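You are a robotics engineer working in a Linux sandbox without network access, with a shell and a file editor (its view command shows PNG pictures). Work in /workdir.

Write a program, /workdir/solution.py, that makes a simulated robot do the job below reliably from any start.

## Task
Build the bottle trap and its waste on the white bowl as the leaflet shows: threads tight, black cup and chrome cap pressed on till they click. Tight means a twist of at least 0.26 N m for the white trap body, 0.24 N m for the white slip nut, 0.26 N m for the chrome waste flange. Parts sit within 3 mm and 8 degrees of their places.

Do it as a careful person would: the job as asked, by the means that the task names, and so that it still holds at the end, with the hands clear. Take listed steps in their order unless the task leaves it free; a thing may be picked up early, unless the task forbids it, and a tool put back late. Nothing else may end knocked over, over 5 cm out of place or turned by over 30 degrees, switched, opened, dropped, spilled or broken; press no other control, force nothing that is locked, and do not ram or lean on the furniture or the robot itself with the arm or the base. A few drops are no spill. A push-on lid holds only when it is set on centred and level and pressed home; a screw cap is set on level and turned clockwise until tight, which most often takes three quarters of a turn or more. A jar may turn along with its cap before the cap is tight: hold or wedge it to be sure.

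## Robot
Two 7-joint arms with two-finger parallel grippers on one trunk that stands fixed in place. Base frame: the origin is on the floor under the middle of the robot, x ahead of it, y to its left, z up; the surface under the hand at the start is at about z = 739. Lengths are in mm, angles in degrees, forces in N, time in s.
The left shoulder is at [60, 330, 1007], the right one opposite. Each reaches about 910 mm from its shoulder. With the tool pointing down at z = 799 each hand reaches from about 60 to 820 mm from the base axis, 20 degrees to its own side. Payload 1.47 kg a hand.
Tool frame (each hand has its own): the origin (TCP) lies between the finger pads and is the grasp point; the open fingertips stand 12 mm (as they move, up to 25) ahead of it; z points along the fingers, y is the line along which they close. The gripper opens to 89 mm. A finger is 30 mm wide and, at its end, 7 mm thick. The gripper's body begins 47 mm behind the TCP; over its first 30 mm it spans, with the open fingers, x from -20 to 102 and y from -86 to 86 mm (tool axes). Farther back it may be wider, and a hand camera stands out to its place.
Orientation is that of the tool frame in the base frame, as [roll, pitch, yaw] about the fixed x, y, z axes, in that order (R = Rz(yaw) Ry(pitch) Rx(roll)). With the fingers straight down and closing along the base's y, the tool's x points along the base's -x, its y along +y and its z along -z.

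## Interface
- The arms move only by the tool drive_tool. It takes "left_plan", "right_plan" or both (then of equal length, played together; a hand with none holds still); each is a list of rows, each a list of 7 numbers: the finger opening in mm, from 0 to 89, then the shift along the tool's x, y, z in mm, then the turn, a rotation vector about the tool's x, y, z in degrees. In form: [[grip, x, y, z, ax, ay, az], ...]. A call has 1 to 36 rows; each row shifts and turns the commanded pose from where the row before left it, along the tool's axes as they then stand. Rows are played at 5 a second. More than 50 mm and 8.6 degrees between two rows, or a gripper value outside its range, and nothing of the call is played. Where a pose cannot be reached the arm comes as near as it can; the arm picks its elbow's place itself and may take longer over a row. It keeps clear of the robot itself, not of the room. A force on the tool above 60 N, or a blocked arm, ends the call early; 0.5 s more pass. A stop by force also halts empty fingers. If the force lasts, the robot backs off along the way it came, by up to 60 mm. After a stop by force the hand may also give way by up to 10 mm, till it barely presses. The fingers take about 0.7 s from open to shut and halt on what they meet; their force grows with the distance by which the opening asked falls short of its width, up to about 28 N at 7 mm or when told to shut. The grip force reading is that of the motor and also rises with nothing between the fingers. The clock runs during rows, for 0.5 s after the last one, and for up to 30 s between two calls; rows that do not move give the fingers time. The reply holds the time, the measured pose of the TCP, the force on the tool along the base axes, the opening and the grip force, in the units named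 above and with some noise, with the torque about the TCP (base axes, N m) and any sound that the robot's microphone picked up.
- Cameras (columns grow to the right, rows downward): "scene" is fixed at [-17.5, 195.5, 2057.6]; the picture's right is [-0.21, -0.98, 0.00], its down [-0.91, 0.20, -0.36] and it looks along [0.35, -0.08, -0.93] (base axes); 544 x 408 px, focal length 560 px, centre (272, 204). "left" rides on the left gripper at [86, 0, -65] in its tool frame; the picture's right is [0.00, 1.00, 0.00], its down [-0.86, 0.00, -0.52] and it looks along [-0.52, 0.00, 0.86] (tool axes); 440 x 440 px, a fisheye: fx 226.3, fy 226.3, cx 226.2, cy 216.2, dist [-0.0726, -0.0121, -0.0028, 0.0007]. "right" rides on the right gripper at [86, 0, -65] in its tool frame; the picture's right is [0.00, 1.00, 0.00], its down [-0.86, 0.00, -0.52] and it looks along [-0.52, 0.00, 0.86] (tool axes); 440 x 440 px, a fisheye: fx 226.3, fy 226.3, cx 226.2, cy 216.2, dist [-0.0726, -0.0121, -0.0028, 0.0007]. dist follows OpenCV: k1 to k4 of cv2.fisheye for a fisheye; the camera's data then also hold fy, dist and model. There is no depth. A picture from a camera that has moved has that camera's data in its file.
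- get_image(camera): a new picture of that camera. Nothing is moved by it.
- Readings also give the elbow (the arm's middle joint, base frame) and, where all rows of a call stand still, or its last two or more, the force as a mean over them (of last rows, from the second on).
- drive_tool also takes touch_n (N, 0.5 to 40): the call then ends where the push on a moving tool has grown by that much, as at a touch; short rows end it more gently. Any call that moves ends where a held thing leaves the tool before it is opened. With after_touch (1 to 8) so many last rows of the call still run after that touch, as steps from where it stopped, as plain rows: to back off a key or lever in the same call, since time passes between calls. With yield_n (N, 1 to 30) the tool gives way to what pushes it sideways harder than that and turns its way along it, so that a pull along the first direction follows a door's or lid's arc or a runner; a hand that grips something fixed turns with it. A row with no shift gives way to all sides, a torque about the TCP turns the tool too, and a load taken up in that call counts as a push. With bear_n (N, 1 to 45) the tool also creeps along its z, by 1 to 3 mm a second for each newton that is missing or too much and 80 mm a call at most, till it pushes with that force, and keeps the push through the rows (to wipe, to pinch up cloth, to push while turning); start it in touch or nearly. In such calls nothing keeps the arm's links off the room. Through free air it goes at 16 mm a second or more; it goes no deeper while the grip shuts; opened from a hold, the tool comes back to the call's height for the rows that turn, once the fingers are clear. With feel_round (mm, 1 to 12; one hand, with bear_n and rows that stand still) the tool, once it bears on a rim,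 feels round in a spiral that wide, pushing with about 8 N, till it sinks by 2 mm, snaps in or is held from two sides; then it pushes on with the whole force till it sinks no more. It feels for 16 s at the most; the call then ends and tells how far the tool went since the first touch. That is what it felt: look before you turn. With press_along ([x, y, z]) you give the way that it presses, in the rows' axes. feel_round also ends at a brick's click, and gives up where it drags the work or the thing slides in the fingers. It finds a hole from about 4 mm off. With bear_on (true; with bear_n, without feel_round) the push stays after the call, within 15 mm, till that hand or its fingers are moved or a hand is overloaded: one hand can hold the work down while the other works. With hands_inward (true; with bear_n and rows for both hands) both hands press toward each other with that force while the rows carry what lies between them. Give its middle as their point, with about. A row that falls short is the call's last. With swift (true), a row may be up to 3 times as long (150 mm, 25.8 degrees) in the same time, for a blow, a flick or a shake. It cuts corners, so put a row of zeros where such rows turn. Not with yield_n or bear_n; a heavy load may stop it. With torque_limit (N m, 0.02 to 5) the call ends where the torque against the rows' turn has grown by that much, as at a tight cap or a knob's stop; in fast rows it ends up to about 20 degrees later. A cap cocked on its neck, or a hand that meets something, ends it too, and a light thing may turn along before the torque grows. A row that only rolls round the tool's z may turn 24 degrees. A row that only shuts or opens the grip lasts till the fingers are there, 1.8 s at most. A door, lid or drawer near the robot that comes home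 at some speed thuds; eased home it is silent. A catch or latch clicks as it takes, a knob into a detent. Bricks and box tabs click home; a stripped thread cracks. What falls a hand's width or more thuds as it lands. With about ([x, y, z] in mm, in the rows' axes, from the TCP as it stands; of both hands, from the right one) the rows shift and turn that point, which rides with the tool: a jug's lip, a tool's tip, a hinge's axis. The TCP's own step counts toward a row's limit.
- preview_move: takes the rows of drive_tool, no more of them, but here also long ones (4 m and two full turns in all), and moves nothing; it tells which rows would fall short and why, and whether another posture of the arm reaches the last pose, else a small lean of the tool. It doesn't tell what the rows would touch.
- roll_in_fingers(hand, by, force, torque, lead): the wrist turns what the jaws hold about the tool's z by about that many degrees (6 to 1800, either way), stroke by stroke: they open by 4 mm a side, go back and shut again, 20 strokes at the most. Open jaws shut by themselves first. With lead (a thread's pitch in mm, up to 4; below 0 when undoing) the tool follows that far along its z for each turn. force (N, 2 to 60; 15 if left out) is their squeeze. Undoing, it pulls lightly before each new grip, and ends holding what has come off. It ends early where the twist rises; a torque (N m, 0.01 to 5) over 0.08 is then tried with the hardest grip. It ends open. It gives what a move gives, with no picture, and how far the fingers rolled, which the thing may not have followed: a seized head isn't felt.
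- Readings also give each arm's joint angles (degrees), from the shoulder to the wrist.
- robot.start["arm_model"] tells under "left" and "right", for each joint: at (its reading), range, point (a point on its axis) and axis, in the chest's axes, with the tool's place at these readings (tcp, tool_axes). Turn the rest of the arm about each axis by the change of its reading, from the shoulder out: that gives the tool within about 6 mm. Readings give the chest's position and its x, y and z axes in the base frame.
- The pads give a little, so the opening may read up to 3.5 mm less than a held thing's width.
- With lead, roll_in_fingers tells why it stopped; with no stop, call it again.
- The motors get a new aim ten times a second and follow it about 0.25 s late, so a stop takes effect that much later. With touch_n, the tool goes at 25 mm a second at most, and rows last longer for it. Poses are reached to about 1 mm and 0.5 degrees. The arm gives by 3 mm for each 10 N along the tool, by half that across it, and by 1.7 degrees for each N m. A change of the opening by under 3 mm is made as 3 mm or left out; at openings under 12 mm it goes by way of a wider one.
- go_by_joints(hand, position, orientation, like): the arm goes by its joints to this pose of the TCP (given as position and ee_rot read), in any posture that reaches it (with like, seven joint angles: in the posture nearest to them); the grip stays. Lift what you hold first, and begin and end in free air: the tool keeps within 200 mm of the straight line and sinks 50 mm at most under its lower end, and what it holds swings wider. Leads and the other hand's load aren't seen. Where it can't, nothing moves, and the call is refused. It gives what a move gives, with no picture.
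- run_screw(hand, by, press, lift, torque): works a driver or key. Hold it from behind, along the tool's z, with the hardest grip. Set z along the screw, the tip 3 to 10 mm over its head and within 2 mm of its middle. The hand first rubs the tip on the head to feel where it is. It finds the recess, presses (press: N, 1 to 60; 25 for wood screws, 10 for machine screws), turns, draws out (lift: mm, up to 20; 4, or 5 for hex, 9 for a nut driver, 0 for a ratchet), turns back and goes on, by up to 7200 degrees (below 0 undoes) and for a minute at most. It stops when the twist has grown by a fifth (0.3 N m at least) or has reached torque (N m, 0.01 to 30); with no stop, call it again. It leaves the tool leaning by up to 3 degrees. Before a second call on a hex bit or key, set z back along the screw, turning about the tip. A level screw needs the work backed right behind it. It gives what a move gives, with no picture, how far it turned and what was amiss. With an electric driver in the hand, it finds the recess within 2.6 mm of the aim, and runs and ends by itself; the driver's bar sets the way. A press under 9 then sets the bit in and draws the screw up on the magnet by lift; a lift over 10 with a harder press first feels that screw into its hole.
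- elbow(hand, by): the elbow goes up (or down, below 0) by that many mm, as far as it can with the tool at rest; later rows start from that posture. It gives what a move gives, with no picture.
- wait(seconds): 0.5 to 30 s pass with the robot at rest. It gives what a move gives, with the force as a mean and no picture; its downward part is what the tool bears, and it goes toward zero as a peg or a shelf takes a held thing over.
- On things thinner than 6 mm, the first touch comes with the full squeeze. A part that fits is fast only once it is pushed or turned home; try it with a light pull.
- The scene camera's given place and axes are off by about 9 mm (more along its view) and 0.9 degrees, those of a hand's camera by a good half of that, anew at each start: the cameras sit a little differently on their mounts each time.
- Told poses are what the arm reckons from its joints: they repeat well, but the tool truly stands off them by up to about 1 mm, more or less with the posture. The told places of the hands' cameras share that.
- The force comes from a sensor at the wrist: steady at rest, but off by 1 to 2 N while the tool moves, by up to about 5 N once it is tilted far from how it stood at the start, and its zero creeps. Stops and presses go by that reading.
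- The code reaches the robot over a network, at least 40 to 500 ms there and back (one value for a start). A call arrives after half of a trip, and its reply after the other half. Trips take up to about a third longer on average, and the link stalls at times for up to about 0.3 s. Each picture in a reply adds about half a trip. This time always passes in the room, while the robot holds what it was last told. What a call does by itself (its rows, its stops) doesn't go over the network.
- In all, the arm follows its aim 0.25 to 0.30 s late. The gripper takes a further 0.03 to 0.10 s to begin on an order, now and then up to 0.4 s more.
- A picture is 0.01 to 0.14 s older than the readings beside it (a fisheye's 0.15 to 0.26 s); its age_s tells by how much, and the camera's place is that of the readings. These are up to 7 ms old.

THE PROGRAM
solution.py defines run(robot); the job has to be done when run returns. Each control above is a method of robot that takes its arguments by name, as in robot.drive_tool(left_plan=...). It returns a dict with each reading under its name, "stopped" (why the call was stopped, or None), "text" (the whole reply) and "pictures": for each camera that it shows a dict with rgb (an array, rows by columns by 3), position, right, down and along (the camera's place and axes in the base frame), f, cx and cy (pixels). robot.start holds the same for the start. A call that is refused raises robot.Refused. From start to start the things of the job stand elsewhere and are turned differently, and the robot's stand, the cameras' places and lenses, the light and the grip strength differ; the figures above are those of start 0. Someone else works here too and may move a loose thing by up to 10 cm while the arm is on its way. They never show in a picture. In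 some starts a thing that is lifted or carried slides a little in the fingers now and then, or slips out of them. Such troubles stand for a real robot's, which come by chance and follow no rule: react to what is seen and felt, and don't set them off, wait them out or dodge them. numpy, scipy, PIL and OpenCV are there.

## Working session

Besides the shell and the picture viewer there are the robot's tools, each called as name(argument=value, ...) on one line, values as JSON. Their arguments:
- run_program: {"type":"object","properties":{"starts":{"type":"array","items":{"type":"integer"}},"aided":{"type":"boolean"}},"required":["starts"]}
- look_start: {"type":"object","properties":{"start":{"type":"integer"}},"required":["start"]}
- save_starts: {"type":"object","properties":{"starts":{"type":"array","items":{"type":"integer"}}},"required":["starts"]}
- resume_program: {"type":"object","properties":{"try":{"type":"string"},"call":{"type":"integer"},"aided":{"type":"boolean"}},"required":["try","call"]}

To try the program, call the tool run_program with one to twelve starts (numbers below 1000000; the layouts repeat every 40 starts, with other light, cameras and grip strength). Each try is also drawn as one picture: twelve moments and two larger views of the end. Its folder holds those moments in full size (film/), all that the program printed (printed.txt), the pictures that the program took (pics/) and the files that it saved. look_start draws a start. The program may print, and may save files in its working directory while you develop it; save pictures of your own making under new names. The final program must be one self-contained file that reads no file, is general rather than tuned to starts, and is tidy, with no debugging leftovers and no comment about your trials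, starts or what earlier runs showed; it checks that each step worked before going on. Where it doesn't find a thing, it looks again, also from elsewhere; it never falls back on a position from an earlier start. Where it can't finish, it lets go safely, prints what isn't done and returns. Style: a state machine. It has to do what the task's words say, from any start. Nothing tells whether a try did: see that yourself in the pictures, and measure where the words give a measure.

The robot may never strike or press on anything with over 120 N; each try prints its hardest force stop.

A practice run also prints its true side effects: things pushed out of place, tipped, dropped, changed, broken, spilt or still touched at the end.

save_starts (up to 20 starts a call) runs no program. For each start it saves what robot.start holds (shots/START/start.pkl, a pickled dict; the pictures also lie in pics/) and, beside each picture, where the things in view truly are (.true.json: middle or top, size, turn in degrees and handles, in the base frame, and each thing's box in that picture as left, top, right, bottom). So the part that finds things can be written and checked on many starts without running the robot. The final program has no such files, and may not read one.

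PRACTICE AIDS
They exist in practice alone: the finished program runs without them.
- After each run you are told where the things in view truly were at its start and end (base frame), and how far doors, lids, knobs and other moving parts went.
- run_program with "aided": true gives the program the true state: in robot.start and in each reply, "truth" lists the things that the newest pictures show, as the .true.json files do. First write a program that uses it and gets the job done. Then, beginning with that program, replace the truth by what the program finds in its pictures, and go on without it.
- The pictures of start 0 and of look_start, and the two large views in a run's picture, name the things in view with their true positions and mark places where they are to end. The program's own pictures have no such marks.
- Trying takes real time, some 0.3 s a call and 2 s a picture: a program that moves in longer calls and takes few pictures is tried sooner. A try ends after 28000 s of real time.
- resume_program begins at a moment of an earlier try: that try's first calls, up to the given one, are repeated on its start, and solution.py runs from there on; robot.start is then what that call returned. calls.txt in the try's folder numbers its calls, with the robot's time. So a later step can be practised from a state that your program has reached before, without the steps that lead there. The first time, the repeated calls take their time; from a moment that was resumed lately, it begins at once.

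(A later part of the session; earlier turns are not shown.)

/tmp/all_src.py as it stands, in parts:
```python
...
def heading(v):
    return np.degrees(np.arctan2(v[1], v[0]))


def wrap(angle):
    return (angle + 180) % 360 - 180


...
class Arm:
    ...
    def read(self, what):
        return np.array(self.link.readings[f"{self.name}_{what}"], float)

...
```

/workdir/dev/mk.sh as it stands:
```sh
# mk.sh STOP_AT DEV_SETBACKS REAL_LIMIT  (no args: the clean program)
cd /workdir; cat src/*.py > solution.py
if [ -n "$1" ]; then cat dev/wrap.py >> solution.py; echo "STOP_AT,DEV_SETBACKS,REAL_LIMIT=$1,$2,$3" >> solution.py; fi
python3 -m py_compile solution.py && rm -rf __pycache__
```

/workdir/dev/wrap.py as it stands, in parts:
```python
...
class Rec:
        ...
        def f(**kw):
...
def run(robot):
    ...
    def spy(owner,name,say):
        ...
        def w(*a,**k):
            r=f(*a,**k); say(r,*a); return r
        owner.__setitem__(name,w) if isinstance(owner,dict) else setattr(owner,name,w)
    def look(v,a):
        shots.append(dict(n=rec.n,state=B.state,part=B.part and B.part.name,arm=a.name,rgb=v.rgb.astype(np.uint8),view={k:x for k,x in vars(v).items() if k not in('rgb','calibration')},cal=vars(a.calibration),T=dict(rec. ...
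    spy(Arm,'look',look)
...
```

run_program(starts=[20,21,27,35,19,25,26,28,10,14,30,38], aided=true)

```text
start 20: the program ran to its end; ended at 20 s after 12 calls; force stops 0; side effects: none; picture: runs/029_start20/film.png
truly, at the start (base frame, mm): green bowl seal middle [382.0, 3.0, 763.0], turned -48.0 degrees; grey inlet pipe middle [497.0, 84.0, 806.0], turned -99.0 degrees; blue cone washer middle [399.0, 312.0, 763.0], turned -5.0 degrees; yellow basin gasket middle [557.0, -210.0, 764.0], turned 107.0 degrees; teal hair catcher middle [454.0, -231.0, 780.0], turned -159.0 degrees; white trap body middle [510.0, 292.0, 783.0], turned 0.0 degrees; white slip nut middle [468.0, 0.0, 768.0], turned -120.0 degrees; black waste cup middle [560.0, -30.0, 781.0], turned -152.0 degrees; chrome waste flange middle [492.0, -115.0, 774.0], turned -118.0 degrees; chrome waste cap middle [377.0, -190.0, 767.0], turned -114.0 degrees; white trap bowl middle [555.0, 53.0, 786.0], turned -95.0 degrees; trap parts board middle [510.0, 57.0, 762.0], turned -95.0 degrees
truly, at the end (base frame, mm): green bowl seal middle [382.0, 3.0, 763.0], turned -48.0 degrees; grey inlet pipe middle [497.0, 84.0, 806.0], turned -99.0 degrees; blue cone washer middle [399.0, 312.0, 763.0], turned -5.0 degrees; yellow basin gasket middle [557.0, -210.0, 764.0], turned 107.0 degrees; teal hair catcher middle [454.0, -231.0, 780.0], turned -159.0 degrees; white trap body middle [510.0, 292.0, 783.0], turned 0.0 degrees; white slip nut middle [468.0, 0.0, 768.0], turned -120.0 degrees; black waste cup middle [560.0, -30.0, 781.0], turned -152.0 degrees; chrome waste flange middle [492.0, -115.0, 774.0], turned -118.0 degrees; chrome waste cap middle [377.0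, -190.0, 767.0], turned -114.0 degrees; white trap bowl middle [555.0, 53.0, 786.0], turned -95.0 degrees; trap parts board middle [510.0, 57.0, 762.0], turned -95.0 degrees; trap leaflet middle [821.0, -26.0, 882.0], turned -101.0 degrees
CRASH ution.py", line 2114, in <lambda>
    spy(G,'find_board',lambda r,*a:print('   board',r[0][:3,3],heading(r[0][:3,0]),r[1],rec.T.get('trap parts board')))
                                                    ~~~~^^^^^^
IndexError: too many indices for array: array is 1-dimensional, but 2 were indexed
 built 0 t=20 real=20

start 21: the program ran to its end; ended at 18 s after 12 calls; force stops 0; side effects: none; picture: runs/029_start21/film.png
truly, at the start (base frame, mm): green bowl seal middle [288.0, 5.0, 761.0], turned -76.0 degrees; grey inlet pipe middle [457.0, -110.0, 804.0], turned 145.0 degrees; blue cone washer middle [286.0, 278.0, 761.0], turned 102.0 degrees; yellow basin gasket middle [505.0, -194.0, 762.0], turned -152.0 degrees; teal hair catcher middle [289.0, -184.0, 778.0], turned 150.0 degrees; white trap body middle [516.0, 262.0, 781.0], turned 115.0 degrees; white slip nut middle [523.0, 113.0, 766.0], turned 134.0 degrees; black waste cup middle [472.0, 3.0, 779.0], turned 83.0 degrees; chrome waste flange middle [355.0, -107.0, 772.0], turned 77.0 degrees; chrome waste cap middle [389.0, -192.0, 766.0], turned -91.0 degrees; white trap bowl middle [446.0, 72.0, 784.0], turned -91.0 degrees; trap parts board middle [401.0, 73.0, 760.0], turned -91.0 degrees; trap leaflet middle [705.0, -9.0, 880.0], turned -88.0 degrees
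truly, at the end (base frame, mm): green bowl seal middle [288.0, 5.0, 761.0], turned -76.0 degrees; grey inlet pipe middle [457.0, -110.0, 804.0], turned 145.0 degrees; blue cone washer middle [286.0, 278.0, 761.0], turned 102.0 degrees; yellow basin gasket middle [505.0, -194.0, 762.0], turned -152.0 degrees; teal hair catcher middle [289.0, -184.0, 778.0], turned 150.0 degrees; white trap body middle [516.0, 262.0, 781.0], turned 115.0 degrees; white slip nut middle [523.0, 113.0, 766.0], turned 134.0 degrees; black waste cup middle [472.0, 3.0, 779.0], turned 83.0 degrees; chrome waste flange middle [355.0, -107.0, 772.0], turned 77.0 degrees; chrome waste cap middle [389.0, -192.0, 766.0], turned -91.0 degrees; trap leaflet middle [705.0, -9.0, 880.0], turned -88.0 degrees; white trap bowl middle [446.0, 72.0, 784.0], turned -91.0 degrees; trap parts board middle [401.0, 73.0, 760.0], turned -91.0 degrees
CRASH ution.py", line 2114, in <lambda>
    spy(G,'find_board',lambda r,*a:print('   board',r[0][:3,3],heading(r[0][:3,0]),r[1],rec.T.get('trap parts board')))
                                                    ~~~~^^^^^^
IndexError: too many indices for array: array is 1-dimensional, but 2 were indexed
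 built 0 t=18 real=19

start 27: the program ran to its end; ended at 19 s after 12 calls; force stops 0; side effects: none; picture: runs/029_start27/film.png
truly, at the start (base frame, mm): green bowl seal middle [323.0, 118.0, 747.0], turned -40.0 degrees; grey inlet pipe middle [419.0, -43.0, 790.0], turned -41.0 degrees; blue cone washer middle [425.0, 337.0, 747.0], turned 69.0 degrees; yellow basin gasket middle [593.0, -175.0, 748.0], turned 59.0 degrees; teal hair catcher middle [384.0, -272.0, 765.0], turned -149.0 degrees; white trap body middle [309.0, 274.0, 766.0], turned -84.0 degrees; white slip nut middle [423.0, 79.0, 753.0], turned -58.0 degrees; black waste cup middle [527.0, -85.0, 766.0], turned -118.0 degrees; chrome waste flange middle [432.0, -158.0, 759.0], turned 59.0 degrees; chrome waste cap middle [472.0, -237.0, 752.0], turned -88.0 degrees; white trap bowl middle [518.0, 30.0, 771.0], turned -88.0 degrees; trap parts board middle [473.0, 28.0, 746.0], turned -88.0 degrees; trap leaflet middle [764.0, -18.0, 867.0], turned -84.0 degrees
truly, at the end (base frame, mm): green bowl seal middle [323.0, 118.0, 747.0], turned -40.0 degrees; grey inlet pipe middle [419.0, -43.0, 790.0], turned -41.0 degrees; blue cone washer middle [425.0, 337.0, 747.0], turned 69.0 degrees; yellow basin gasket middle [593.0, -175.0, 748.0], turned 59.0 degrees; teal hair catcher middle [384.0, -272.0, 765.0], turned -149.0 degrees; white trap body middle [309.0, 274.0, 766.0], turned -84.0 degrees; white slip nut middle [423.0, 79.0, 753.0], turned -58.0 degrees; black waste cup middle [527.0, -85.0, 766.0], turned -118.0 degrees; chrome waste flange middle [432.0, -158.0, 759.0], turned 59.0 degrees; chrome waste cap middle [472.0, -237.0, 752.0], turned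 -88.0 degrees; white trap bowl middle [518.0, 30.0, 771.0], turned -88.0 degrees; trap parts board middle [473.0, 28.0, 746.0], turned -88.0 degrees; trap leaflet middle [764.0, -18.0, 867.0], turned -84.0 degrees
CRASH ution.py", line 2114, in <lambda>
    spy(G,'find_board',lambda r,*a:print('   board',r[0][:3,3],heading(r[0][:3,0]),r[1],rec.T.get('trap parts board')))
                                                    ~~~~^^^^^^
IndexError: too many indices for array: array is 1-dimensional, but 2 were indexed
 built 0 t=19 real=20

start 35: the program ran to its end; ended at 19 s after 12 calls; force stops 0; side effects: none; picture: runs/029_start35/film.png
truly, at the start (base frame, mm): green bowl seal middle [559.0, 120.0, 750.0], turned -68.0 degrees; grey inlet pipe middle [454.0, 135.0, 784.0], turned -86.0 degrees; blue cone washer middle [482.0, 222.0, 750.0], turned -118.0 degrees; yellow basin gasket middle [558.0, -8.0, 751.0], turned 17.0 degrees; teal hair catcher middle [583.0, -225.0, 767.0], turned -137.0 degrees; white trap body middle [730.0, 268.0, 769.0], turned -86.0 degrees; white slip nut middle [679.0, 128.0, 755.0], turned -64.0 degrees; black waste cup middle [714.0, -48.0, 768.0], turned 21.0 degrees; chrome waste flange middle [628.0, -91.0, 761.0], turned -152.0 degrees; chrome waste cap middle [650.0, -238.0, 754.0], turned -86.0 degrees; trap parts board middle [640.0, 27.0, 749.0], turned -86.0 degrees; white trap bowl middle [685.0, 30.0, 773.0], turned -86.0 degrees
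truly, at the end (base frame, mm): green bowl seal middle [559.0, 120.0, 750.0], turned -68.0 degrees; grey inlet pipe middle [454.0, 135.0, 784.0], turned -86.0 degrees; blue cone washer middle [482.0, 222.0, 750.0], turned -118.0 degrees; yellow basin gasket middle [558.0, -8.0, 751.0], turned 17.0 degrees; teal hair catcher middle [583.0, -225.0, 767.0], turned -137.0 degrees; white trap body middle [730.0, 268.0, 769.0], turned -86.0 degrees; white slip nut middle [679.0, 128.0, 755.0], turned -64.0 degrees; black waste cup middle [714.0, -48.0, 768.0], turned 21.0 degrees; chrome waste flange middle [628.0, -91.0, 761.0], turned -152.0 degrees; chrome waste cap middle [650.0, -238.0, 754.0], turned -86.0 degrees; trap parts board middle [640.0, 27.0, 749.0], turned -86.0 degrees; white trap bowl middle [685.0, 30.0, 773.0], turned -86.0 degrees
CRASH ution.py", line 2114, in <lambda>
    spy(G,'find_board',lambda r,*a:print('   board',r[0][:3,3],heading(r[0][:3,0]),r[1],rec.T.get('trap parts board')))
                                                    ~~~~^^^^^^
IndexError: too many indices for array: array is 1-dimensional, but 2 were indexed
 built 0 t=19 real=20

start 19: the program ran to its end; ended at 19 s after 12 calls; force stops 0; side effects: none; picture: runs/029_start19/film.png
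truly, at the start (base frame, mm): green bowl seal middle [340.0, -92.0, 756.0], turned 86.0 degrees; grey inlet pipe middle [595.0, 39.0, 802.0], turned 172.0 degrees; blue cone washer middle [397.0, 272.0, 759.0], turned -171.0 degrees; yellow basin gasket middle [407.0, 81.0, 760.0], turned 166.0 degrees; teal hair catcher middle [461.0, -255.0, 776.0], turned 144.0 degrees; white trap body middle [558.0, 223.0, 779.0], turned -105.0 degrees; white slip nut middle [612.0, 134.0, 764.0], turned 102.0 degrees; black waste cup middle [521.0, -77.0, 777.0], turned 40.0 degrees; chrome waste flange middle [414.0, -89.0, 770.0], turned -85.0 degrees; chrome waste cap middle [486.0, -174.0, 764.0], turned -56.0 degrees; white trap bowl middle [535.0, 31.0, 782.0], turned -85.0 degrees; trap parts board middle [490.0, 28.0, 758.0], turned -85.0 degrees
truly, at the end (base frame, mm): green bowl seal middle [340.0, -92.0, 756.0], turned 86.0 degrees; grey inlet pipe middle [595.0, 39.0, 802.0], turned 172.0 degrees; blue cone washer middle [397.0, 272.0, 759.0], turned -171.0 degrees; yellow basin gasket middle [407.0, 81.0, 760.0], turned 166.0 degrees; teal hair catcher middle [461.0, -255.0, 776.0], turned 144.0 degrees; white trap body middle [558.0, 223.0, 779.0], turned -105.0 degrees; white slip nut middle [612.0, 134.0, 764.0], turned 102.0 degrees; black waste cup middle [521.0, -77.0, 777.0], turned 40.0 degrees; chrome waste flange middle [414.0, -89.0, 770.0], turned -85.0 degrees; chrome waste cap middle [486.0, -174.0, 764.0], turned -56.0 degrees; white trap bowl middle [535.0, 31.0, 782.0], turned -85.0 degrees; trap parts board middle [490.0, 28.0, 758.0], turned -85.0 degrees; trap leaflet middle [806.0, 5.0, 878.0], turned -94.0 degrees
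CRASH ution.py", line 2114, in <lambda>
    spy(G,'find_board',lambda r,*a:print('   board',r[0][:3,3],heading(r[0][:3,0]),r[1],rec.T.get('trap parts board')))
                                                    ~~~~^^^^^^
IndexError: too many indices for array: array is 1-dimensional, but 2 were indexed
 built 0 t=19 real=19

start 25: the program ran to its end; ended at 20 s after 12 calls; force stops 0; side effects: none; picture: runs/029_start25/film.png
truly, at the start (base frame, mm): green bowl seal middle [371.0, 77.0, 753.0], turned 89.0 degrees; grey inlet pipe middle [577.0, -23.0, 796.0], turned -123.0 degrees; blue cone washer middle [286.0, 249.0, 753.0], turned -110.0 degrees; yellow basin gasket middle [599.0, -192.0, 754.0], turned -29.0 degrees; teal hair catcher middle [384.0, -153.0, 771.0], turned -171.0 degrees; white trap body middle [467.0, 350.0, 769.0], turned 41.0 degrees; white slip nut middle [387.0, -17.0, 759.0], turned -47.0 degrees; black waste cup middle [548.0, 94.0, 772.0], turned -21.0 degrees; chrome waste flange middle [477.0, -151.0, 765.0], turned 1.0 degrees; chrome waste cap middle [436.0, -288.0, 758.0], turned -143.0 degrees; white trap bowl middle [507.0, 9.0, 777.0], turned -83.0 degrees; trap parts board middle [463.0, 4.0, 752.0], turned -83.0 degrees; trap leaflet middle [781.0, 54.0, 872.0], turned -73.0 degrees
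truly, at the end (base frame, mm): green bowl seal middle [371.0, 77.0, 753.0], turned 89.0 degrees; grey inlet pipe middle [577.0, -23.0, 796.0], turned -123.0 degrees; blue cone washer middle [286.0, 249.0, 753.0], turned -110.0 degrees; yellow basin gasket middle [599.0, -192.0, 754.0], turned -29.0 degrees; teal hair catcher middle [384.0, -153.0, 771.0], turned -171.0 degrees; white trap body middle [467.0, 350.0, 769.0], turned 41.0 degrees; white slip nut middle [387.0, -17.0, 759.0], turned -47.0 degrees; black waste cup middle [548.0, 94.0, 772.0], turned -21.0 degrees; chrome waste flange middle [477.0, -151.0, 765.0], turned 1.0 degrees; chrome waste cap middle [436.0, -288.0, 758.0], turned -143.0 degrees; white trap bowl middle [507.0, 9.0, 777.0], turned -83.0 degrees; trap parts board middle [463.0, 4.0, 752.0], turned -83.0 degrees; trap leaflet middle [781.0, 54.0, 872.0], turned -73.0 degrees
CRASH ution.py", line 2114, in <lambda>
    spy(G,'find_board',lambda r,*a:print('   board',r[0][:3,3],heading(r[0][:3,0]),r[1],rec.T.get('trap parts board')))
                                                    ~~~~^^^^^^
IndexError: too many indices for array: array is 1-dimensional, but 2 were indexed
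 built 0 t=19 real=22

start 26: the program ran to its end; ended at 19 s after 12 calls; force stops 0; side effects: none; picture: runs/029_start26/film.png
truly, at the start (base frame, mm): green bowl seal middle [403.0, 74.0, 741.0], turned 120.0 degrees; grey inlet pipe middle [616.0, 44.0, 787.0], turned 59.0 degrees; blue cone washer middle [695.0, 209.0, 744.0], turned 129.0 degrees; yellow basin gasket middle [418.0, -260.0, 745.0], turned 84.0 degrees; teal hair catcher middle [583.0, -247.0, 761.0], turned -178.0 degrees; white trap body middle [548.0, 265.0, 761.0], turned 45.0 degrees; white slip nut middle [440.0, -158.0, 749.0], turned -77.0 degrees; black waste cup middle [611.0, -332.0, 762.0], turned 85.0 degrees; chrome waste flange middle [549.0, -166.0, 755.0], turned 24.0 degrees; chrome waste cap middle [533.0, -335.0, 748.0], turned 20.0 degrees; trap parts board middle [563.0, -48.0, 743.0], turned -89.0 degrees; white trap bowl middle [608.0, -48.0, 767.0], turned -89.0 degrees; trap leaflet middle [845.0, -77.0, 863.0], turned -84.0 degrees
truly, at the end (base frame, mm): green bowl seal middle [403.0, 74.0, 741.0], turned 120.0 degrees; grey inlet pipe middle [616.0, 44.0, 787.0], turned 59.0 degrees; blue cone washer middle [695.0, 209.0, 744.0], turned 129.0 degrees; yellow basin gasket middle [418.0, -260.0, 745.0], turned 84.0 degrees; teal hair catcher middle [583.0, -247.0, 761.0], turned -178.0 degrees; white trap body middle [548.0, 265.0, 761.0], turned 45.0 degrees; white slip nut middle [440.0, -158.0, 749.0], turned -77.0 degrees; black waste cup middle [611.0, -332.0, 762.0], turned 85.0 degrees; chrome waste flange middle [549.0, -166.0, 755.0], turned 24.0 degrees; chrome waste cap middle [533.0, -335.0, 748.0], turned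 20.0 degrees; white trap bowl middle [608.0, -48.0, 767.0], turned -89.0 degrees; trap parts board middle [563.0, -48.0, 743.0], turned -89.0 degrees; trap leaflet middle [845.0, -77.0, 863.0], turned -84.0 degrees
CRASH ution.py", line 2114, in <lambda>
    spy(G,'find_board',lambda r,*a:print('   board',r[0][:3,3],heading(r[0][:3,0]),r[1],rec.T.get('trap parts board')))
                                                    ~~~~^^^^^^
IndexError: too many indices for array: array is 1-dimensional, but 2 were indexed
 built 0 t=18 real=20

start 28: the program ran to its end; ended at 18 s after 12 calls; force stops 0; side effects: none; picture: runs/029_start28/film.png
truly, at the start (base frame, mm): green bowl seal middle [577.0, 76.0, 749.0], turned -95.0 degrees; grey inlet pipe middle [683.0, 59.0, 792.0], turned 47.0 degrees; blue cone washer middle [547.0, 265.0, 749.0], turned -56.0 degrees; yellow basin gasket middle [661.0, -335.0, 750.0], turned 42.0 degrees; teal hair catcher middle [603.0, -241.0, 767.0], turned -95.0 degrees; white trap body middle [698.0, 199.0, 769.0], turned -63.0 degrees; white slip nut middle [493.0, -194.0, 755.0], turned -104.0 degrees; black waste cup middle [761.0, 66.0, 768.0], turned -167.0 degrees; chrome waste flange middle [586.0, -146.0, 761.0], turned -116.0 degrees; chrome waste cap middle [550.0, -315.0, 754.0], turned 121.0 degrees; trap parts board middle [628.0, -29.0, 748.0], turned -96.0 degrees; white trap bowl middle [673.0, -34.0, 773.0], turned -96.0 degrees
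truly, at the end (base frame, mm): green bowl seal middle [577.0, 76.0, 749.0], turned -95.0 degrees; grey inlet pipe middle [683.0, 59.0, 792.0], turned 47.0 degrees; blue cone washer middle [547.0, 265.0, 749.0], turned -56.0 degrees; yellow basin gasket middle [661.0, -335.0, 750.0], turned 42.0 degrees; teal hair catcher middle [603.0, -241.0, 767.0], turned -95.0 degrees; white trap body middle [698.0, 199.0, 769.0], turned -63.0 degrees; white slip nut middle [493.0, -194.0, 755.0], turned -104.0 degrees; black waste cup middle [761.0, 66.0, 768.0], turned -167.0 degrees; chrome waste flange middle [586.0, -146.0, 761.0], turned -116.0 degrees; chrome waste cap middle [550.0, -315.0, 754.0], turned 121.0 degrees; white trap bowl middle [673.0, -34.0, 773.0], turned -96.0 degrees; trap parts board middle [628.0, -29.0, 748.0], turned -96.0 degrees
CRASH ution.py", line 2114, in <lambda>
    spy(G,'find_board',lambda r,*a:print('   board',r[0][:3,3],heading(r[0][:3,0]),r[1],rec.T.get('trap parts board')))
                                                    ~~~~^^^^^^
IndexError: too many indices for array: array is 1-dimensional, but 2 were indexed
 built 0 t=18 real=20

start 10: the program ran to its end; ended at 19 s after 12 calls; force stops 0; side effects: none; picture: runs/029_start10/film.png
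truly, at the start (base frame, mm): green bowl seal middle [328.0, 117.0, 751.0], turned 69.0 degrees; grey inlet pipe middle [600.0, 166.0, 795.0], turned -99.0 degrees; blue cone washer middle [442.0, 259.0, 752.0], turned 179.0 degrees; yellow basin gasket middle [573.0, -156.0, 753.0], turned 115.0 degrees; teal hair catcher middle [366.0, -62.0, 770.0], turned 105.0 degrees; white trap body middle [459.0, 352.0, 772.0], turned 20.0 degrees; white slip nut middle [349.0, 32.0, 758.0], turned -30.0 degrees; black waste cup middle [319.0, -175.0, 771.0], turned -8.0 degrees; chrome waste flange middle [469.0, -54.0, 764.0], turned 104.0 degrees; chrome waste cap middle [400.0, -184.0, 757.0], turned 30.0 degrees; white trap bowl middle [523.0, 57.0, 776.0], turned -95.0 degrees; trap parts board middle [479.0, 61.0, 751.0], turned -95.0 degrees; trap leaflet middle [790.0, 15.0, 871.0], turned -96.0 degrees
truly, at the end (base frame, mm): green bowl seal middle [328.0, 117.0, 751.0], turned 69.0 degrees; grey inlet pipe middle [600.0, 166.0, 795.0], turned -99.0 degrees; blue cone washer middle [442.0, 259.0, 752.0], turned 179.0 degrees; yellow basin gasket middle [573.0, -156.0, 753.0], turned 115.0 degrees; teal hair catcher middle [366.0, -62.0, 770.0], turned 105.0 degrees; white trap body middle [459.0, 352.0, 772.0], turned 20.0 degrees; white slip nut middle [349.0, 32.0, 758.0], turned -30.0 degrees; black waste cup middle [319.0, -175.0, 771.0], turned -8.0 degrees; chrome waste flange middle [469.0, -54.0, 764.0], turned 104.0 degrees; chrome waste cap middle [400.0, -184.0, 757.0], turned 30.0 degrees; white trap bowl middle [523.0, 57.0, 776.0], turned -95.0 degrees; trap parts board middle [479.0, 61.0, 751.0], turned -95.0 degrees; trap leaflet middle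 [790.0, 15.0, 871.0], turned -96.0 degrees
CRASH ution.py", line 2114, in <lambda>
    spy(G,'find_board',lambda r,*a:print('   board',r[0][:3,3],heading(r[0][:3,0]),r[1],rec.T.get('trap parts board')))
                                                    ~~~~^^^^^^
IndexError: too many indices for array: array is 1-dimensional, but 2 were indexed
 built 0 t=19 real=20

start 14: the program ran to its end; ended at 20 s after 12 calls; force stops 0; side effects: none; picture: runs/029_start14/film.png
truly, at the start (base frame, mm): green bowl seal middle [684.0, 0.0, 758.0], turned 23.0 degrees; grey inlet pipe middle [569.0, -91.0, 801.0], turned -27.0 degrees; blue cone washer middle [700.0, 236.0, 758.0], turned 31.0 degrees; yellow basin gasket middle [681.0, -316.0, 759.0], turned 38.0 degrees; teal hair catcher middle [493.0, -251.0, 776.0], turned -177.0 degrees; white trap body middle [577.0, 213.0, 778.0], turned 105.0 degrees; white slip nut middle [468.0, 83.0, 764.0], turned 143.0 degrees; black waste cup middle [592.0, 84.0, 777.0], turned -155.0 degrees; chrome waste flange middle [465.0, -129.0, 770.0], turned -148.0 degrees; chrome waste cap middle [587.0, -226.0, 763.0], turned 94.0 degrees; trap parts board middle [566.0, -12.0, 757.0], turned -89.0 degrees; white trap bowl middle [611.0, -11.0, 782.0], turned -89.0 degrees
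truly, at the end (base frame, mm): green bowl seal middle [684.0, 0.0, 758.0], turned 23.0 degrees; grey inlet pipe middle [569.0, -91.0, 801.0], turned -27.0 degrees; blue cone washer middle [700.0, 236.0, 758.0], turned 31.0 degrees; yellow basin gasket middle [681.0, -316.0, 759.0], turned 38.0 degrees; teal hair catcher middle [493.0, -251.0, 776.0], turned -177.0 degrees; white trap body middle [577.0, 213.0, 778.0], turned 105.0 degrees; white slip nut middle [468.0, 83.0, 764.0], turned 143.0 degrees; black waste cup middle [592.0, 84.0, 777.0], turned -155.0 degrees; chrome waste flange middle [465.0, -129.0, 770.0], turned -148.0 degrees; chrome waste cap middle [587.0, -226.0, 763.0], turned 94.0 degrees; white trap bowl middle [611.0, -11.0, 782.0], turned -89.0 degrees; trap parts board middle [566.0, -12.0, 757.0], turned -89.0 degrees; trap leaflet middle [868.0, -68.0, 877.0], turned -88.0 degrees
CRASH ution.py", line 2114, in <lambda>
    spy(G,'find_board',lambda r,*a:print('   board',r[0][:3,3],heading(r[0][:3,0]),r[1],rec.T.get('trap parts board')))
                                                    ~~~~^^^^^^
IndexError: too many indices for array: array is 1-dimensional, but 2 were indexed
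 built 0 t=19 real=22

start 30: the program ran to its end; ended at 23 s after 12 calls; force stops 0; side effects: none; picture: runs/029_start30/film.png
truly, at the start (base frame, mm): green bowl seal middle [614.0, -157.0, 750.0], turned 172.0 degrees; grey inlet pipe middle [629.0, -234.0, 793.0], turned 131.0 degrees; blue cone washer middle [445.0, 207.0, 750.0], turned -119.0 degrees; yellow basin gasket middle [369.0, -134.0, 751.0], turned -55.0 degrees; teal hair catcher middle [415.0, -221.0, 767.0], turned -96.0 degrees; white trap body middle [602.0, 194.0, 770.0], turned -84.0 degrees; white slip nut middle [419.0, -12.0, 755.0], turned 14.0 degrees; black waste cup middle [634.0, 51.0, 768.0], turned 83.0 degrees; chrome waste flange middle [492.0, -168.0, 761.0], turned -145.0 degrees; chrome waste cap middle [513.0, -267.0, 755.0], turned 77.0 degrees; white trap bowl middle [563.0, -39.0, 773.0], turned -96.0 degrees; trap parts board middle [519.0, -35.0, 749.0], turned -96.0 degrees; trap leaflet middle [790.0, -134.0, 869.0], turned -98.0 degrees
truly, at the end (base frame, mm): green bowl seal middle [614.0, -157.0, 750.0], turned 172.0 degrees; grey inlet pipe middle [629.0, -234.0, 793.0], turned 131.0 degrees; blue cone washer middle [445.0, 207.0, 750.0], turned -119.0 degrees; yellow basin gasket middle [369.0, -134.0, 751.0], turned -55.0 degrees; teal hair catcher middle [415.0, -221.0, 767.0], turned -96.0 degrees; white trap body middle [602.0, 194.0, 770.0], turned -84.0 degrees; white slip nut middle [419.0, -12.0, 755.0], turned 14.0 degrees; black waste cup middle [634.0, 51.0, 768.0], turned 83.0 degrees; chrome waste flange middle [492.0, -168.0, 761.0], turned -145.0 degrees; chrome waste cap middle [513.0, -267.0, 755.0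], turned 77.0 degrees; white trap bowl middle [563.0, -39.0, 773.0], turned -96.0 degrees; trap parts board middle [519.0, -35.0, 749.0], turned -96.0 degrees; trap leaflet middle [790.0, -134.0, 869.0], turned -98.0 degrees
CRASH ution.py", line 2114, in <lambda>
    spy(G,'find_board',lambda r,*a:print('   board',r[0][:3,3],heading(r[0][:3,0]),r[1],rec.T.get('trap parts board')))
                                                    ~~~~^^^^^^
IndexError: too many indices for array: array is 1-dimensional, but 2 were indexed
 built 0 t=22 real=24

start 38: the program ran to its end; ended at 23 s after 12 calls; force stops 0; side effects: none; picture: runs/029_start38/film.png
truly, at the start (base frame, mm): green bowl seal middle [486.0, 176.0, 748.0], turned 14.0 degrees; grey inlet pipe middle [568.0, 103.0, 791.0], turned -68.0 degrees; blue cone washer middle [586.0, 191.0, 748.0], turned -144.0 degrees; yellow basin gasket middle [529.0, -231.0, 749.0], turned 135.0 degrees; teal hair catcher middle [367.0, -224.0, 765.0], turned -34.0 degrees; white trap body middle [455.0, 358.0, 768.0], turned 169.0 degrees; white slip nut middle [302.0, -217.0, 753.0], turned 3.0 degrees; black waste cup middle [562.0, -65.0, 766.0], turned -5.0 degrees; chrome waste flange middle [374.0, -87.0, 759.0], turned 102.0 degrees; chrome waste cap middle [428.0, -213.0, 753.0], turned -92.0 degrees; white trap bowl middle [493.0, 50.0, 771.0], turned -92.0 degrees; trap parts board middle [448.0, 52.0, 747.0], turned -92.0 degrees
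truly, at the end (base frame, mm): green bowl seal middle [486.0, 176.0, 748.0], turned 14.0 degrees; grey inlet pipe middle [568.0, 103.0, 791.0], turned -68.0 degrees; blue cone washer middle [586.0, 191.0, 748.0], turned -144.0 degrees; yellow basin gasket middle [529.0, -231.0, 749.0], turned 135.0 degrees; teal hair catcher middle [367.0, -224.0, 765.0], turned -34.0 degrees; white trap body middle [455.0, 358.0, 768.0], turned 169.0 degrees; white slip nut middle [302.0, -217.0, 753.0], turned 3.0 degrees; black waste cup middle [562.0, -65.0, 766.0], turned -5.0 degrees; chrome waste flange middle [374.0, -87.0, 759.0], turned 102.0 degrees; chrome waste cap middle [428.0, -213.0, 753.0], turned -92.0 degrees; white trap bowl middle [493.0, 50.0, 771.0], turned -92.0 degrees; trap leaflet middle [756.0, 0.0, 867.0], turned -91.0 degrees; trap parts board middle [448.0, 52.0, 747.0], turned -92.0 degrees
CRASH ution.py", line 2114, in <lambda>
    spy(G,'find_board',lambda r,*a:print('   board',r[0][:3,3],heading(r[0][:3,0]),r[1],rec.T.get('trap parts board')))
                                                    ~~~~^^^^^^
IndexError: too many indices for array: array is 1-dimensional, but 2 were indexed
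 built 0 t=22 real=23
```

```bash
cd /workdir && python3 - <<'E'
s=open('dev/wrap.py').read()
s=s.replace("print('   board',r[0][:3,3],heading(r[0][:3,0]),r[1],rec.T.get('trap parts board'))","print('   board',r[:3,3],heading(r[:3,0]),rec.T.get('trap parts board'))")
s=s.replace("            r=f(*a,**k); say(r,*a); return r","            r=f(*a,**k)\n            try: say(r,*a)\n            except Exception as e: print('   spyerr',name,e)\n            return r")
open('dev/wrap.py','w').write(s)
E
cat src/e_search.py; sh dev/mk.sh 1 6 6000
```

```text
# ---------------------------------------------------------- finding things

POSSIBLE, LIKELY, CERTAIN = 0.35, 0.48, 0.68


class EdgeMap:
    """Where views from above agree on an edge, layer by layer; its direction is kept as a doubled angle."""

    CELL = np.array([2.0, 2.0, 3.0])
    MARGIN, SIZE, FOCAL = 32, 440, 180.0

    def __init__(self, views, low, high):
        self.corner = np.array(low, float)
        first = self.corner - self.MARGIN * self.CELL * [1, 1, 0]
        columns, rows, layers = (np.subtract(high, low) / self.CELL).astype(int) + np.array([2, 2, 0]) * self.MARGIN + 1
        sums = np.zeros((layers, rows, columns, 3), np.float32)
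        for view in views:
            edges, way = self._straight_down(view), first - view.eye
            for layer in range(layers):
                scale = self.FOCAL / max(-way[2] - layer * self.CELL[2], 1)
                matrix = np.column_stack([np.diag(scale * self.CELL[:2]), scale * way[:2] + (self.SIZE - 1) / 2])
                sums[layer] += cv2.warpAffine(edges, matrix, (columns, rows), flags=cv2.WARP_INVERSE_MAP | cv2.INTER_LINEAR)
        self.edges = np.moveaxis(sums[..., :2] / (sums[..., 2:] + 0.03), -1, 1).copy()

    def _straight_down(self, view):
        """A view's weighted edges and the weights, as if it looked straight down; long lines are left out."""
        slopes = (np.arange(self.SIZE) - (self.SIZE - 1) / 2) / self.FOCAL
        rays = np.dstack([*np.meshgrid(slopes, slopes), -np.ones((self.SIZE, self.SIZE))])
        points = view.eye + 200 * rays
        image = np.sqrt(view.sample(view.project(points)) / view.calibration.white + 0.02)
        slope = cv2.Sobel(image, -1, 1, 0) + 1j * cv2.Sobel(image, -1, 0, 1)
        doubled = np.sum(slope ** 2, axis=2)
        doubled /= np.abs(doubled) + 0.1
        lines = cv2.HoughLinesP(np.uint8(np.abs(doubled) > 0.5), 1, 0.01, 90, minLineLength=110, maxLineGap=1)
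        seen = cv2.resize(view.sees(points[2::4, 2::4]).astype(float), None, fx=4, fy=4) > 0.99
        weight = seen / norm(rays) ** 6
        doubled *= cv2.polylines(weight.copy(), [] if lines is None else lines.reshape(-1, 2, 2), False, 0, 4)
        layers = np.dstack([doubled.real, doubled.imag, weight])
        return cv2.GaussianBlur(layers.astype(np.float32), None, 0.7)

    def match(self, points, across):
        """For each cell, how well an outline whose points are given from there fits."""
        layers, _, rows, columns = self.edges.shape
        total = np.zeros((rows - 2 * self.MARGIN, columns - 2 * self.MARGIN), np.float32)
        cells = np.round((points - Z * self.corner[2]) / self.CELL).astype(int) + [self.MARGIN, self.MARGIN, 0]
        cells = np.clip(cells, 0, [2 * self.MARGIN, 2 * self.MARGIN, layers - 1])
        for (column, row, layer), (x, y, _) in zip(cells, across):
            window = self.edges[layer, :, row:row + total.shape[0], column:column + total.shape[1]]
            total += cv2.addWeighted(window[0], x * x - y * y, window[1], 2 * x * y, 0)
        return total / len(points)

    def candidates(self, shape, tilt, floors, count=8):
        """The best fitting poses of a shape that lies at some tilt on one of some floors."""
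        resting = shape.resting(tilt)
        points, across, _ = shape.edges(shape.middle + 400 * resting[2, :3], 5.0)
        points, across = (column[::len(points) // 70 + 1] for column in (points, across))
        sway = shape.extent * abs(np.sin(np.radians(tilt))) if shape.is_round else shape.extent
        yaws = np.linspace(0, 360, int(sway) + 1, endpoint=False)
        poses = [pose(Z * floor, turn(Z * yaw)) @ resting for yaw in yaws for floor in floors]
        scores = np.array([self.match(apply(where, points), across @ where[:3, :3].T) for where in poses])
        best = scores.max(axis=0)
        peaks = np.argwhere(best >= cv2.dilate(best, np.ones((21, 21))))
        peaks = sorted(peaks, key=lambda peak: -best[tuple(peak)])[:count]
        return [(best[row, column], shifted(poses[scores[:, row, column].argmax()],
                                            (self.corner + self.CELL * [column, row, 0]) * [1, 1, 0]))
                for row, column in peaks]


def seen_points(shape, where, view):
    points = apply(where, shape.face(apply(inverse(where), view.eye)))
    return points[view.sees(points)]


def likeness(part, where, views):
    """How well the colours at a pose are those of a part, from 0 to 1; close to the hand it may be in its shade."""
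    tints = [view.tints(points) for view in views if len(points := seen_points(part.shape, where, view))]
    if not tints:
        return 0.0
    off = np.median(np.concatenate(tints), axis=0) - part.tint
    shade = np.interp(norm(views[0].told_tool[:3, 3] - apply(where, part.shape.middle)), [60, 110], [2.2, 1.0])
    return 1 / (1 + (norm(off[:2]) / (0.28 + 0.35 * norm(np.array(part.tint[:2])))) ** 4 + (off[2] / shade) ** 4)


def rated_fit(part, views, guess, spread, reach=5, **options):
    """How sure it is that a part lies near a guess, and its pose there."""
    where, score = fit_pose(part.shape, views, guess, spread, reach, **options)
    return score * likeness(part, where, views), where


def refine(part, views, guess, level):
    """Like rated_fit, for a loose part: it lies flat on the board or the table unless the views say otherwise."""
    views = nearest(views, guess[:3, 3], 4)
    if max(view.sees(apply(guess, part.shape.skin)).mean() for view in views) < 0.7:
        return 0.0, guess
    score, where = rated_fit(part, views, guess, (4, 4, 4, 10, 10, 10), spacing=3.0)
    if score > POSSIBLE and apart(where, guess)[1] > 3:
        score, where = rated_fit(part, views, where, (4, 4, 4, 10, 10, 10), spacing=3.0)
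    if tilt_of(where) < 25:
        foot = apply(where, part.shape.middle) - part.shape.middle
        foot[2] = min((level, level - BOARD_THICKNESS), key=lambda floor: abs(floor - foot[2]))
        flat_score, flat = rated_fit(part, views, pose(foot, upright(where)), (2, 2, 0, 0, 0, 5), 3, spacing=3.0)
        if flat_score > 0.9 * score:
            return max(score, flat_score), flat
    return score, where


def sightings(part, edge_map, views, level, taken):
    """Where a part may lie: pairs of how sure that is and the pose."""
    for tilt in part.tilts:
        guesses = [(score * likeness(part, where, nearest(views, where[:3, 3], 2)), where)
                   for score, where in edge_map.candidates(part.shape, tilt, (level, level - BOARD_THICKNESS))
                   if site_of(part, where, taken) is None]
        for _, guess in sorted(guesses, key=first, reverse=True)[:3 if tilt == part.tilts[0] else 2]:
            score, where = refine(part, views, guess, level)
            yield score * (1.0 if abs(tilt_of(where) - part.tilts[0]) < 30 else 0.9), where


def site_of(part, where, sites):
    """The number of the site at which a part's middle lies, or None."""
    return next(iter(np.flatnonzero(norm((sites - apply(where, part.shape.middle))[:, :2]) < 33)), None)


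def find_parts(parts, views, centre, reach, taken):
    """Poses of the parts that are seen round a point at the board's level, off the sites that are taken."""
    edge_map = EdgeMap(views, centre - [*reach, BOARD_THICKNESS], centre + [*reach, TALLEST])
    options = [(score, row, where) for row, part in enumerate(parts)
               for score, where in sightings(part, edge_map, views, centre[2], taken) if score > LIKELY]
    sites, poses = list(taken), {}
    scores = np.zeros((len(parts), len(taken) + len(options)))
    for score, row, where in sorted(options, key=first, reverse=True):
        if site_of(parts[row], where, sites) is None:
            sites.append(apply(where, parts[row].shape.middle))
        cell = row, site_of(parts[row], where, sites)
        if cell[1] >= len(taken) and cell not in poses:
            scores[cell], poses[cell] = score ** 2, where
    return {parts[cell[0]]: poses[cell] for cell in zip(*linear_sum_assignment(scores, True)) if cell in poses}


def find_outlet(views, seat, hiders):
    """How sure it is that the outlet of a body is seen, and its direction."""
    shape, to_cameras = Shape(Lathe(OUTLET.section)), [inverse(view.camera) for view in views]

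    def fitted(yaw):
        x, score = fit_edges([(view, shape) for view in views],
                             lambda x: to_cameras @ seat @ pose(x[:3], turn(Z * (yaw + x[3]))) @ OUTLET.frame,
                             (0.3, 0.3, 2, 8), 5, hiders, 3.0)
        return score, yaw + x[3]

    return max(map(fitted, range(0, 360, 12)))


def find_bowl(bowl, view, near):
    """Where the bowl's foot seems to be in a view whose camera is not calibrated yet, or None."""
    edge_map = EdgeMap([view], near - [35, 35, 24], near + [35, 35, 81])
    fits = [rated_fit(bowl, [view], guess, (6, 6, 9, 0, 0, 0), hiders=[(HOLDER, guess)])
            for _, guess in edge_map.candidates(bowl.shape, 0, near[2] + np.arange(-24, 25, 3))]
    score, where = max(((score / (1 + ((where[2, 3] - near[2]) / 30) ** 6), where) for score, where in fits), key=first)
    return where[:3, 3] if score > POSSIBLE else None


def guess_mount(views, feet):
    """Shifts a camera on its mount so that most places where it sees the bowl agree; returns that place."""
    rows = np.vstack([np.hstack([np.eye(3), -view.told[:3, :3]]) for view in views] + [0.2 * np.eye(6)[3:]])
    targets, weights = np.concatenate([*feet, np.zeros(3)]), np.ones(len(rows))
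    for _ in range(20):
        x = np.linalg.lstsq(rows * weights[:, None], targets * weights, rcond=None)[0]
        weights[:-3] = np.repeat(1 / np.hypot(1, norm((rows @ x - targets)[:-3].reshape(-1, 3)) / 3), 3)
    views[0].calibration.mount = pose(x[3:])
    return x[:3]


def fit_mount(bowl, views, foot, height_doubt):
    """Calibrates a camera on the bowl; returns how sure that is, and the bowl's foot."""
    calibration, spread = views[0].calibration, [9, 9, 9, 1, 1, 1, 9, 9, height_doubt]

    def layout(x):
        return [inverse(view.camera @ pose(x[:3], turn(x[3:6]))) @ pose(foot + x[6:]) for view in views]

    for reach in (9, 7, 5):
        x, score = fit_edges([(view, bowl.shape) for view in views], layout, spread, reach, [(HOLDER, pose(foot))])
        calibration.mount, foot = calibration.mount @ pose(x[:3], turn(x[3:6])), foot + x[6:]
    colours = np.concatenate([view.sample(view.project(points)) for view in views
                              if len(points := seen_points(bowl.shape, pose(foot), view))])
    calibration.white = np.percentile(colours, 75, axis=0)
    return score, foot


def find_board(views, level):
    """The pose of the dark, bluish board at some level."""
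    cell = 4
    points = np.dstack(np.meshgrid(np.arange(20, 1060, cell), np.arange(-600, 600, cell), level))
    shades = [np.where(view.sees(points), view.tints(points) @ [-1, 1, -0.5], np.nan) for view in views]
    shade = np.ma.median(np.ma.masked_invalid(shades), axis=0).filled(np.nan)
    slopes = cv2.GaussianBlur(np.nan_to_num(np.dstack(np.gradient(shade))).clip(-0.25, 0.25), None, 1.2)
    offsets = np.dstack(np.meshgrid(np.arange(-280, 281, cell), np.arange(-368, 369, cell), 0))

    def fitted(yaw):
        inside = np.all(np.abs(offsets @ turn(Z * yaw))[..., :2] < BOARD_HALF, axis=2)
        scores = cv2.matchTemplate(np.float32(slopes), np.dstack(np.gradient(np.float32(inside))), cv2.TM_CCORR)
        corner = np.unravel_index(scores.argmax(), scores.shape)
        return scores.max(), pose(points[corner] - offsets[0, 0], turn(Z * yaw))

    return max(map(fitted, np.arange(-112, -68, 0.4)), key=first)[1]


def find_leaflet(views, board):
    """Points of the leaflet that leans behind the board: the plane in which the views agree on its print."""
    width, length, slope = 420, 328, 54
    inks = [cv2.GaussianBlur(cv2.morphologyEx(np.log(view.rgb.mean(axis=2) + 30), cv2.MORPH_BLACKHAT,
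                                              np.ones((7, 7))), None, 0.8).clip(0, 0.3) for view in views]
    marks = [np.argwhere((ink > 0.12) & (ink >= cv2.dilate(ink, np.ones((2, 2)))))[:, ::-1] for ink in inks]
    rays = [view.rays(pixels) for view, pixels in zip(views, marks)]
    rays = [ray[view.sees(view.eye + 400 * ray) & (ray @ board[:3, 1] > 0)] for view, ray in zip(views, rays)]

    def agreement(yaw, distance):
        sheet = board @ pose([0, distance, -BOARD_THICKNESS], turn(Z * yaw) @ turn(X * slope))
        places, weights = [], []
        for view, ray in zip(views, rays):
            eye, ray = apply(inverse(sheet), view.eye), ray @ sheet[:3, :3]
            local = eye - ray * (eye[2] / np.minimum(ray[:, 2:], -1e-3))
            local = np.vstack([local[(np.abs(local[:, 0]) < width) & (np.abs(local[:, 1] - 170) < 150)], Y * length])
            places.append(local[:, 0])
            weights.append(np.median([other.sample(other.project(apply(sheet, local)), ink)
                                      for other, ink in zip(views, inks) if other is not view], axis=0))
        printed = np.concatenate(places)[np.concatenate(weights) > 0.12]
        return len(printed), printed, sheet

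    count, printed, sheet = max((agreement(yaw, BOARD_HALF[1] + gap) for yaw in np.arange(-24, 25, 1.5)
                                 for gap in range(-10, 160, 4)), key=first)
    middles = np.arange(-200, 201, 5)
    covered = np.array([np.sum(np.abs(printed - middle) < width / 2) for middle in middles])
    possible = middles[covered >= 0.98 * covered.max()]
    grid = np.mgrid[possible[0] - width / 2:possible[-1] + width / 2 + 12:12, 0:length + 12:12, 0:1]
    return apply(sheet, grid.reshape(3, -1).T)
```

run_program(starts=[20], aided=true)

```text
start 20: the program ran to its end; ended at 181 s after 113 calls; force stops 0; side effects: none; picture: runs/030_start20/film.png
truly, at the start (base frame, mm): green bowl seal middle [382.0, 3.0, 763.0], turned -48.0 degrees; grey inlet pipe middle [497.0, 84.0, 806.0], turned -99.0 degrees; blue cone washer middle [399.0, 312.0, 763.0], turned -5.0 degrees; yellow basin gasket middle [557.0, -210.0, 764.0], turned 107.0 degrees; teal hair catcher middle [454.0, -231.0, 780.0], turned -159.0 degrees; white trap body middle [510.0, 292.0, 783.0], turned 0.0 degrees; white slip nut middle [468.0, 0.0, 768.0], turned -120.0 degrees; black waste cup middle [560.0, -30.0, 781.0], turned -152.0 degrees; chrome waste flange middle [492.0, -115.0, 774.0], turned -118.0 degrees; chrome waste cap middle [377.0, -190.0, 767.0], turned -114.0 degrees; white trap bowl middle [555.0, 53.0, 786.0], turned -95.0 degrees; trap parts board middle [510.0, 57.0, 762.0], turned -95.0 degrees
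truly, at the end (base frame, mm): green bowl seal middle [382.0, 3.0, 763.0], turned -48.0 degrees; grey inlet pipe middle [497.0, 84.0, 806.0], turned -99.0 degrees; blue cone washer middle [399.0, 312.0, 763.0], turned -5.0 degrees; yellow basin gasket middle [557.0, -210.0, 764.0], turned 107.0 degrees; teal hair catcher middle [454.0, -231.0, 780.0], turned -159.0 degrees; white trap body middle [510.0, 292.0, 783.0], turned 0.0 degrees; white slip nut middle [468.0, 0.0, 768.0], turned -120.0 degrees; black waste cup middle [560.0, -30.0, 781.0], turned -152.0 degrees; chrome waste flange middle [492.0, -115.0, 774.0], turned -118.0 degrees; chrome waste cap middle [377.0, -190.0, 767.0], turned -114.0 degrees; white trap bowl middle [555.0, 53.0, 786.0], turned -95.0 degrees; trap parts board middle [510.0, 57.0, 762.0], turned -95.0 degrees
stop at built 0 t=180 real=238
```

```bash
cd /workdir && grep -v '^    \.' runs/030_start20/log.txt | cut -c1-200; sh dev/mk.sh 12 6 6000
```

```text
== calibrate seal 0 0s real 0
   board [508.  48. 748.] -95.19999999999976 {'name': 'trap parts board', 'centre': [510.0, 57.0, 762.0], 'size': [640.0, 300.0, 25.0], 'yaw': -95.0, 'tilt': 0, 'foot_top_z': [749.0, 774.0]}
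   mount 0.89 [5.5 0.4 7.5] [ 0.  -0.3 -0.2] true [555.0, 53.0, 786.0] z-6 yaw-95 t0 err [-0.5  0.2  0. ] t0.0 yaw0
   pressed bowl 0.4 clicks 0
   mount 0.89 [5.5 0.8 7.1] [ 0.1 -0.3 -0.2] true [555.0, 53.0, 786.0] z-0 yaw-95 t0 err [-0.5  0.2  0.4] t0.0 yaw0
   mount 0.89 [1.4 4.8 1.8] [0.1 0.2 0.3] true [555.0, 53.0, 786.0] z2 yaw-95 t0 err [-0.3  0.4 -0.8] t0.0 yaw0
   pressed bowl 1.8 clicks 0
   mount 0.89 [1.3 6.6 0.3] [0.3 0.2 0.3] true [555.0, 53.0, 786.0] z1 yaw-95 t0 err [-0.3  0.4  1. ] t0.0 yaw0
   board [512.   60.  758.4] -95.59999999999977 {'name': 'trap parts board', 'centre': [510.0, 57.0, 762.0], 'size': [640.0, 300.0, 25.0], 'yaw': -95.0, 'tilt': 0, 'foot_top_z': [749.0, 774.0]}
   leaflet [801.8 -19.4 885.3] -101.59999999999975 455.9999999999999 {'name': 'trap leaflet', 'centre': [821.0, -26.0, 882.0], 'size': [420.0, 193.0, 265.0], 'yaw': -101.0, 'tilt': 0, 'foot_top_z': [7
== survey seal 74 120s real 153
   found seal true [382.0, 3.0, 763.0] z-0 yaw-48 t0 err [ 0.3  0.9 -0.1] t0.0 yaw0
   found body true [510.0, 292.0, 783.0] z-16 yaw0 t95 err [ 0.1  0.3 -0.4] t94.6 yaw-0 bowl yaw-95 t0 body yaw0
   found pipe true [497.0, 84.0, 806.0] z-0 yaw-99 t0 err [ 0.2  0.3 -0.1] t0.0 yaw0
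   found washer true [399.0, 312.0, 763.0] z-0 yaw-5 t0 err [ 0.3  0.2 -0.1] t0.0 yaw0
   found nut true [468.0, 0.0, 768.0] z-0 yaw-120 t0 err [ 0.1 -0.2  0.4] t0.0 yaw-0 bowl yaw-95 t0 body yaw0
   found cup true [560.0, -30.0, 781.0] z-0 yaw-152 t0 err [-0.1 -0.   0.4] t0.0 yaw0
   found gasket true [557.0, -210.0, 764.0] z-0 yaw107 t0 err [-0.6 -0.2 -0.1] t0.0 yaw0
   found flange true [492.0, -115.0, 774.0] z-0 yaw-118 t0 err [-0.2 -0.3  0.4] t0.0 yaw-30
   found catcher true [454.0, -231.0, 780.0] z-0 yaw-159 t0 err [0.2 0.1 0.4] t0.0 yaw0
   found cap true [377.0, -190.0, 767.0] z-0 yaw-114 t0 err [-0.9 -0.2  0.9] t0.0 yaw0
== choose seal 113 180s real 238
RESULT stop at built 0 t=180 real=238 
```

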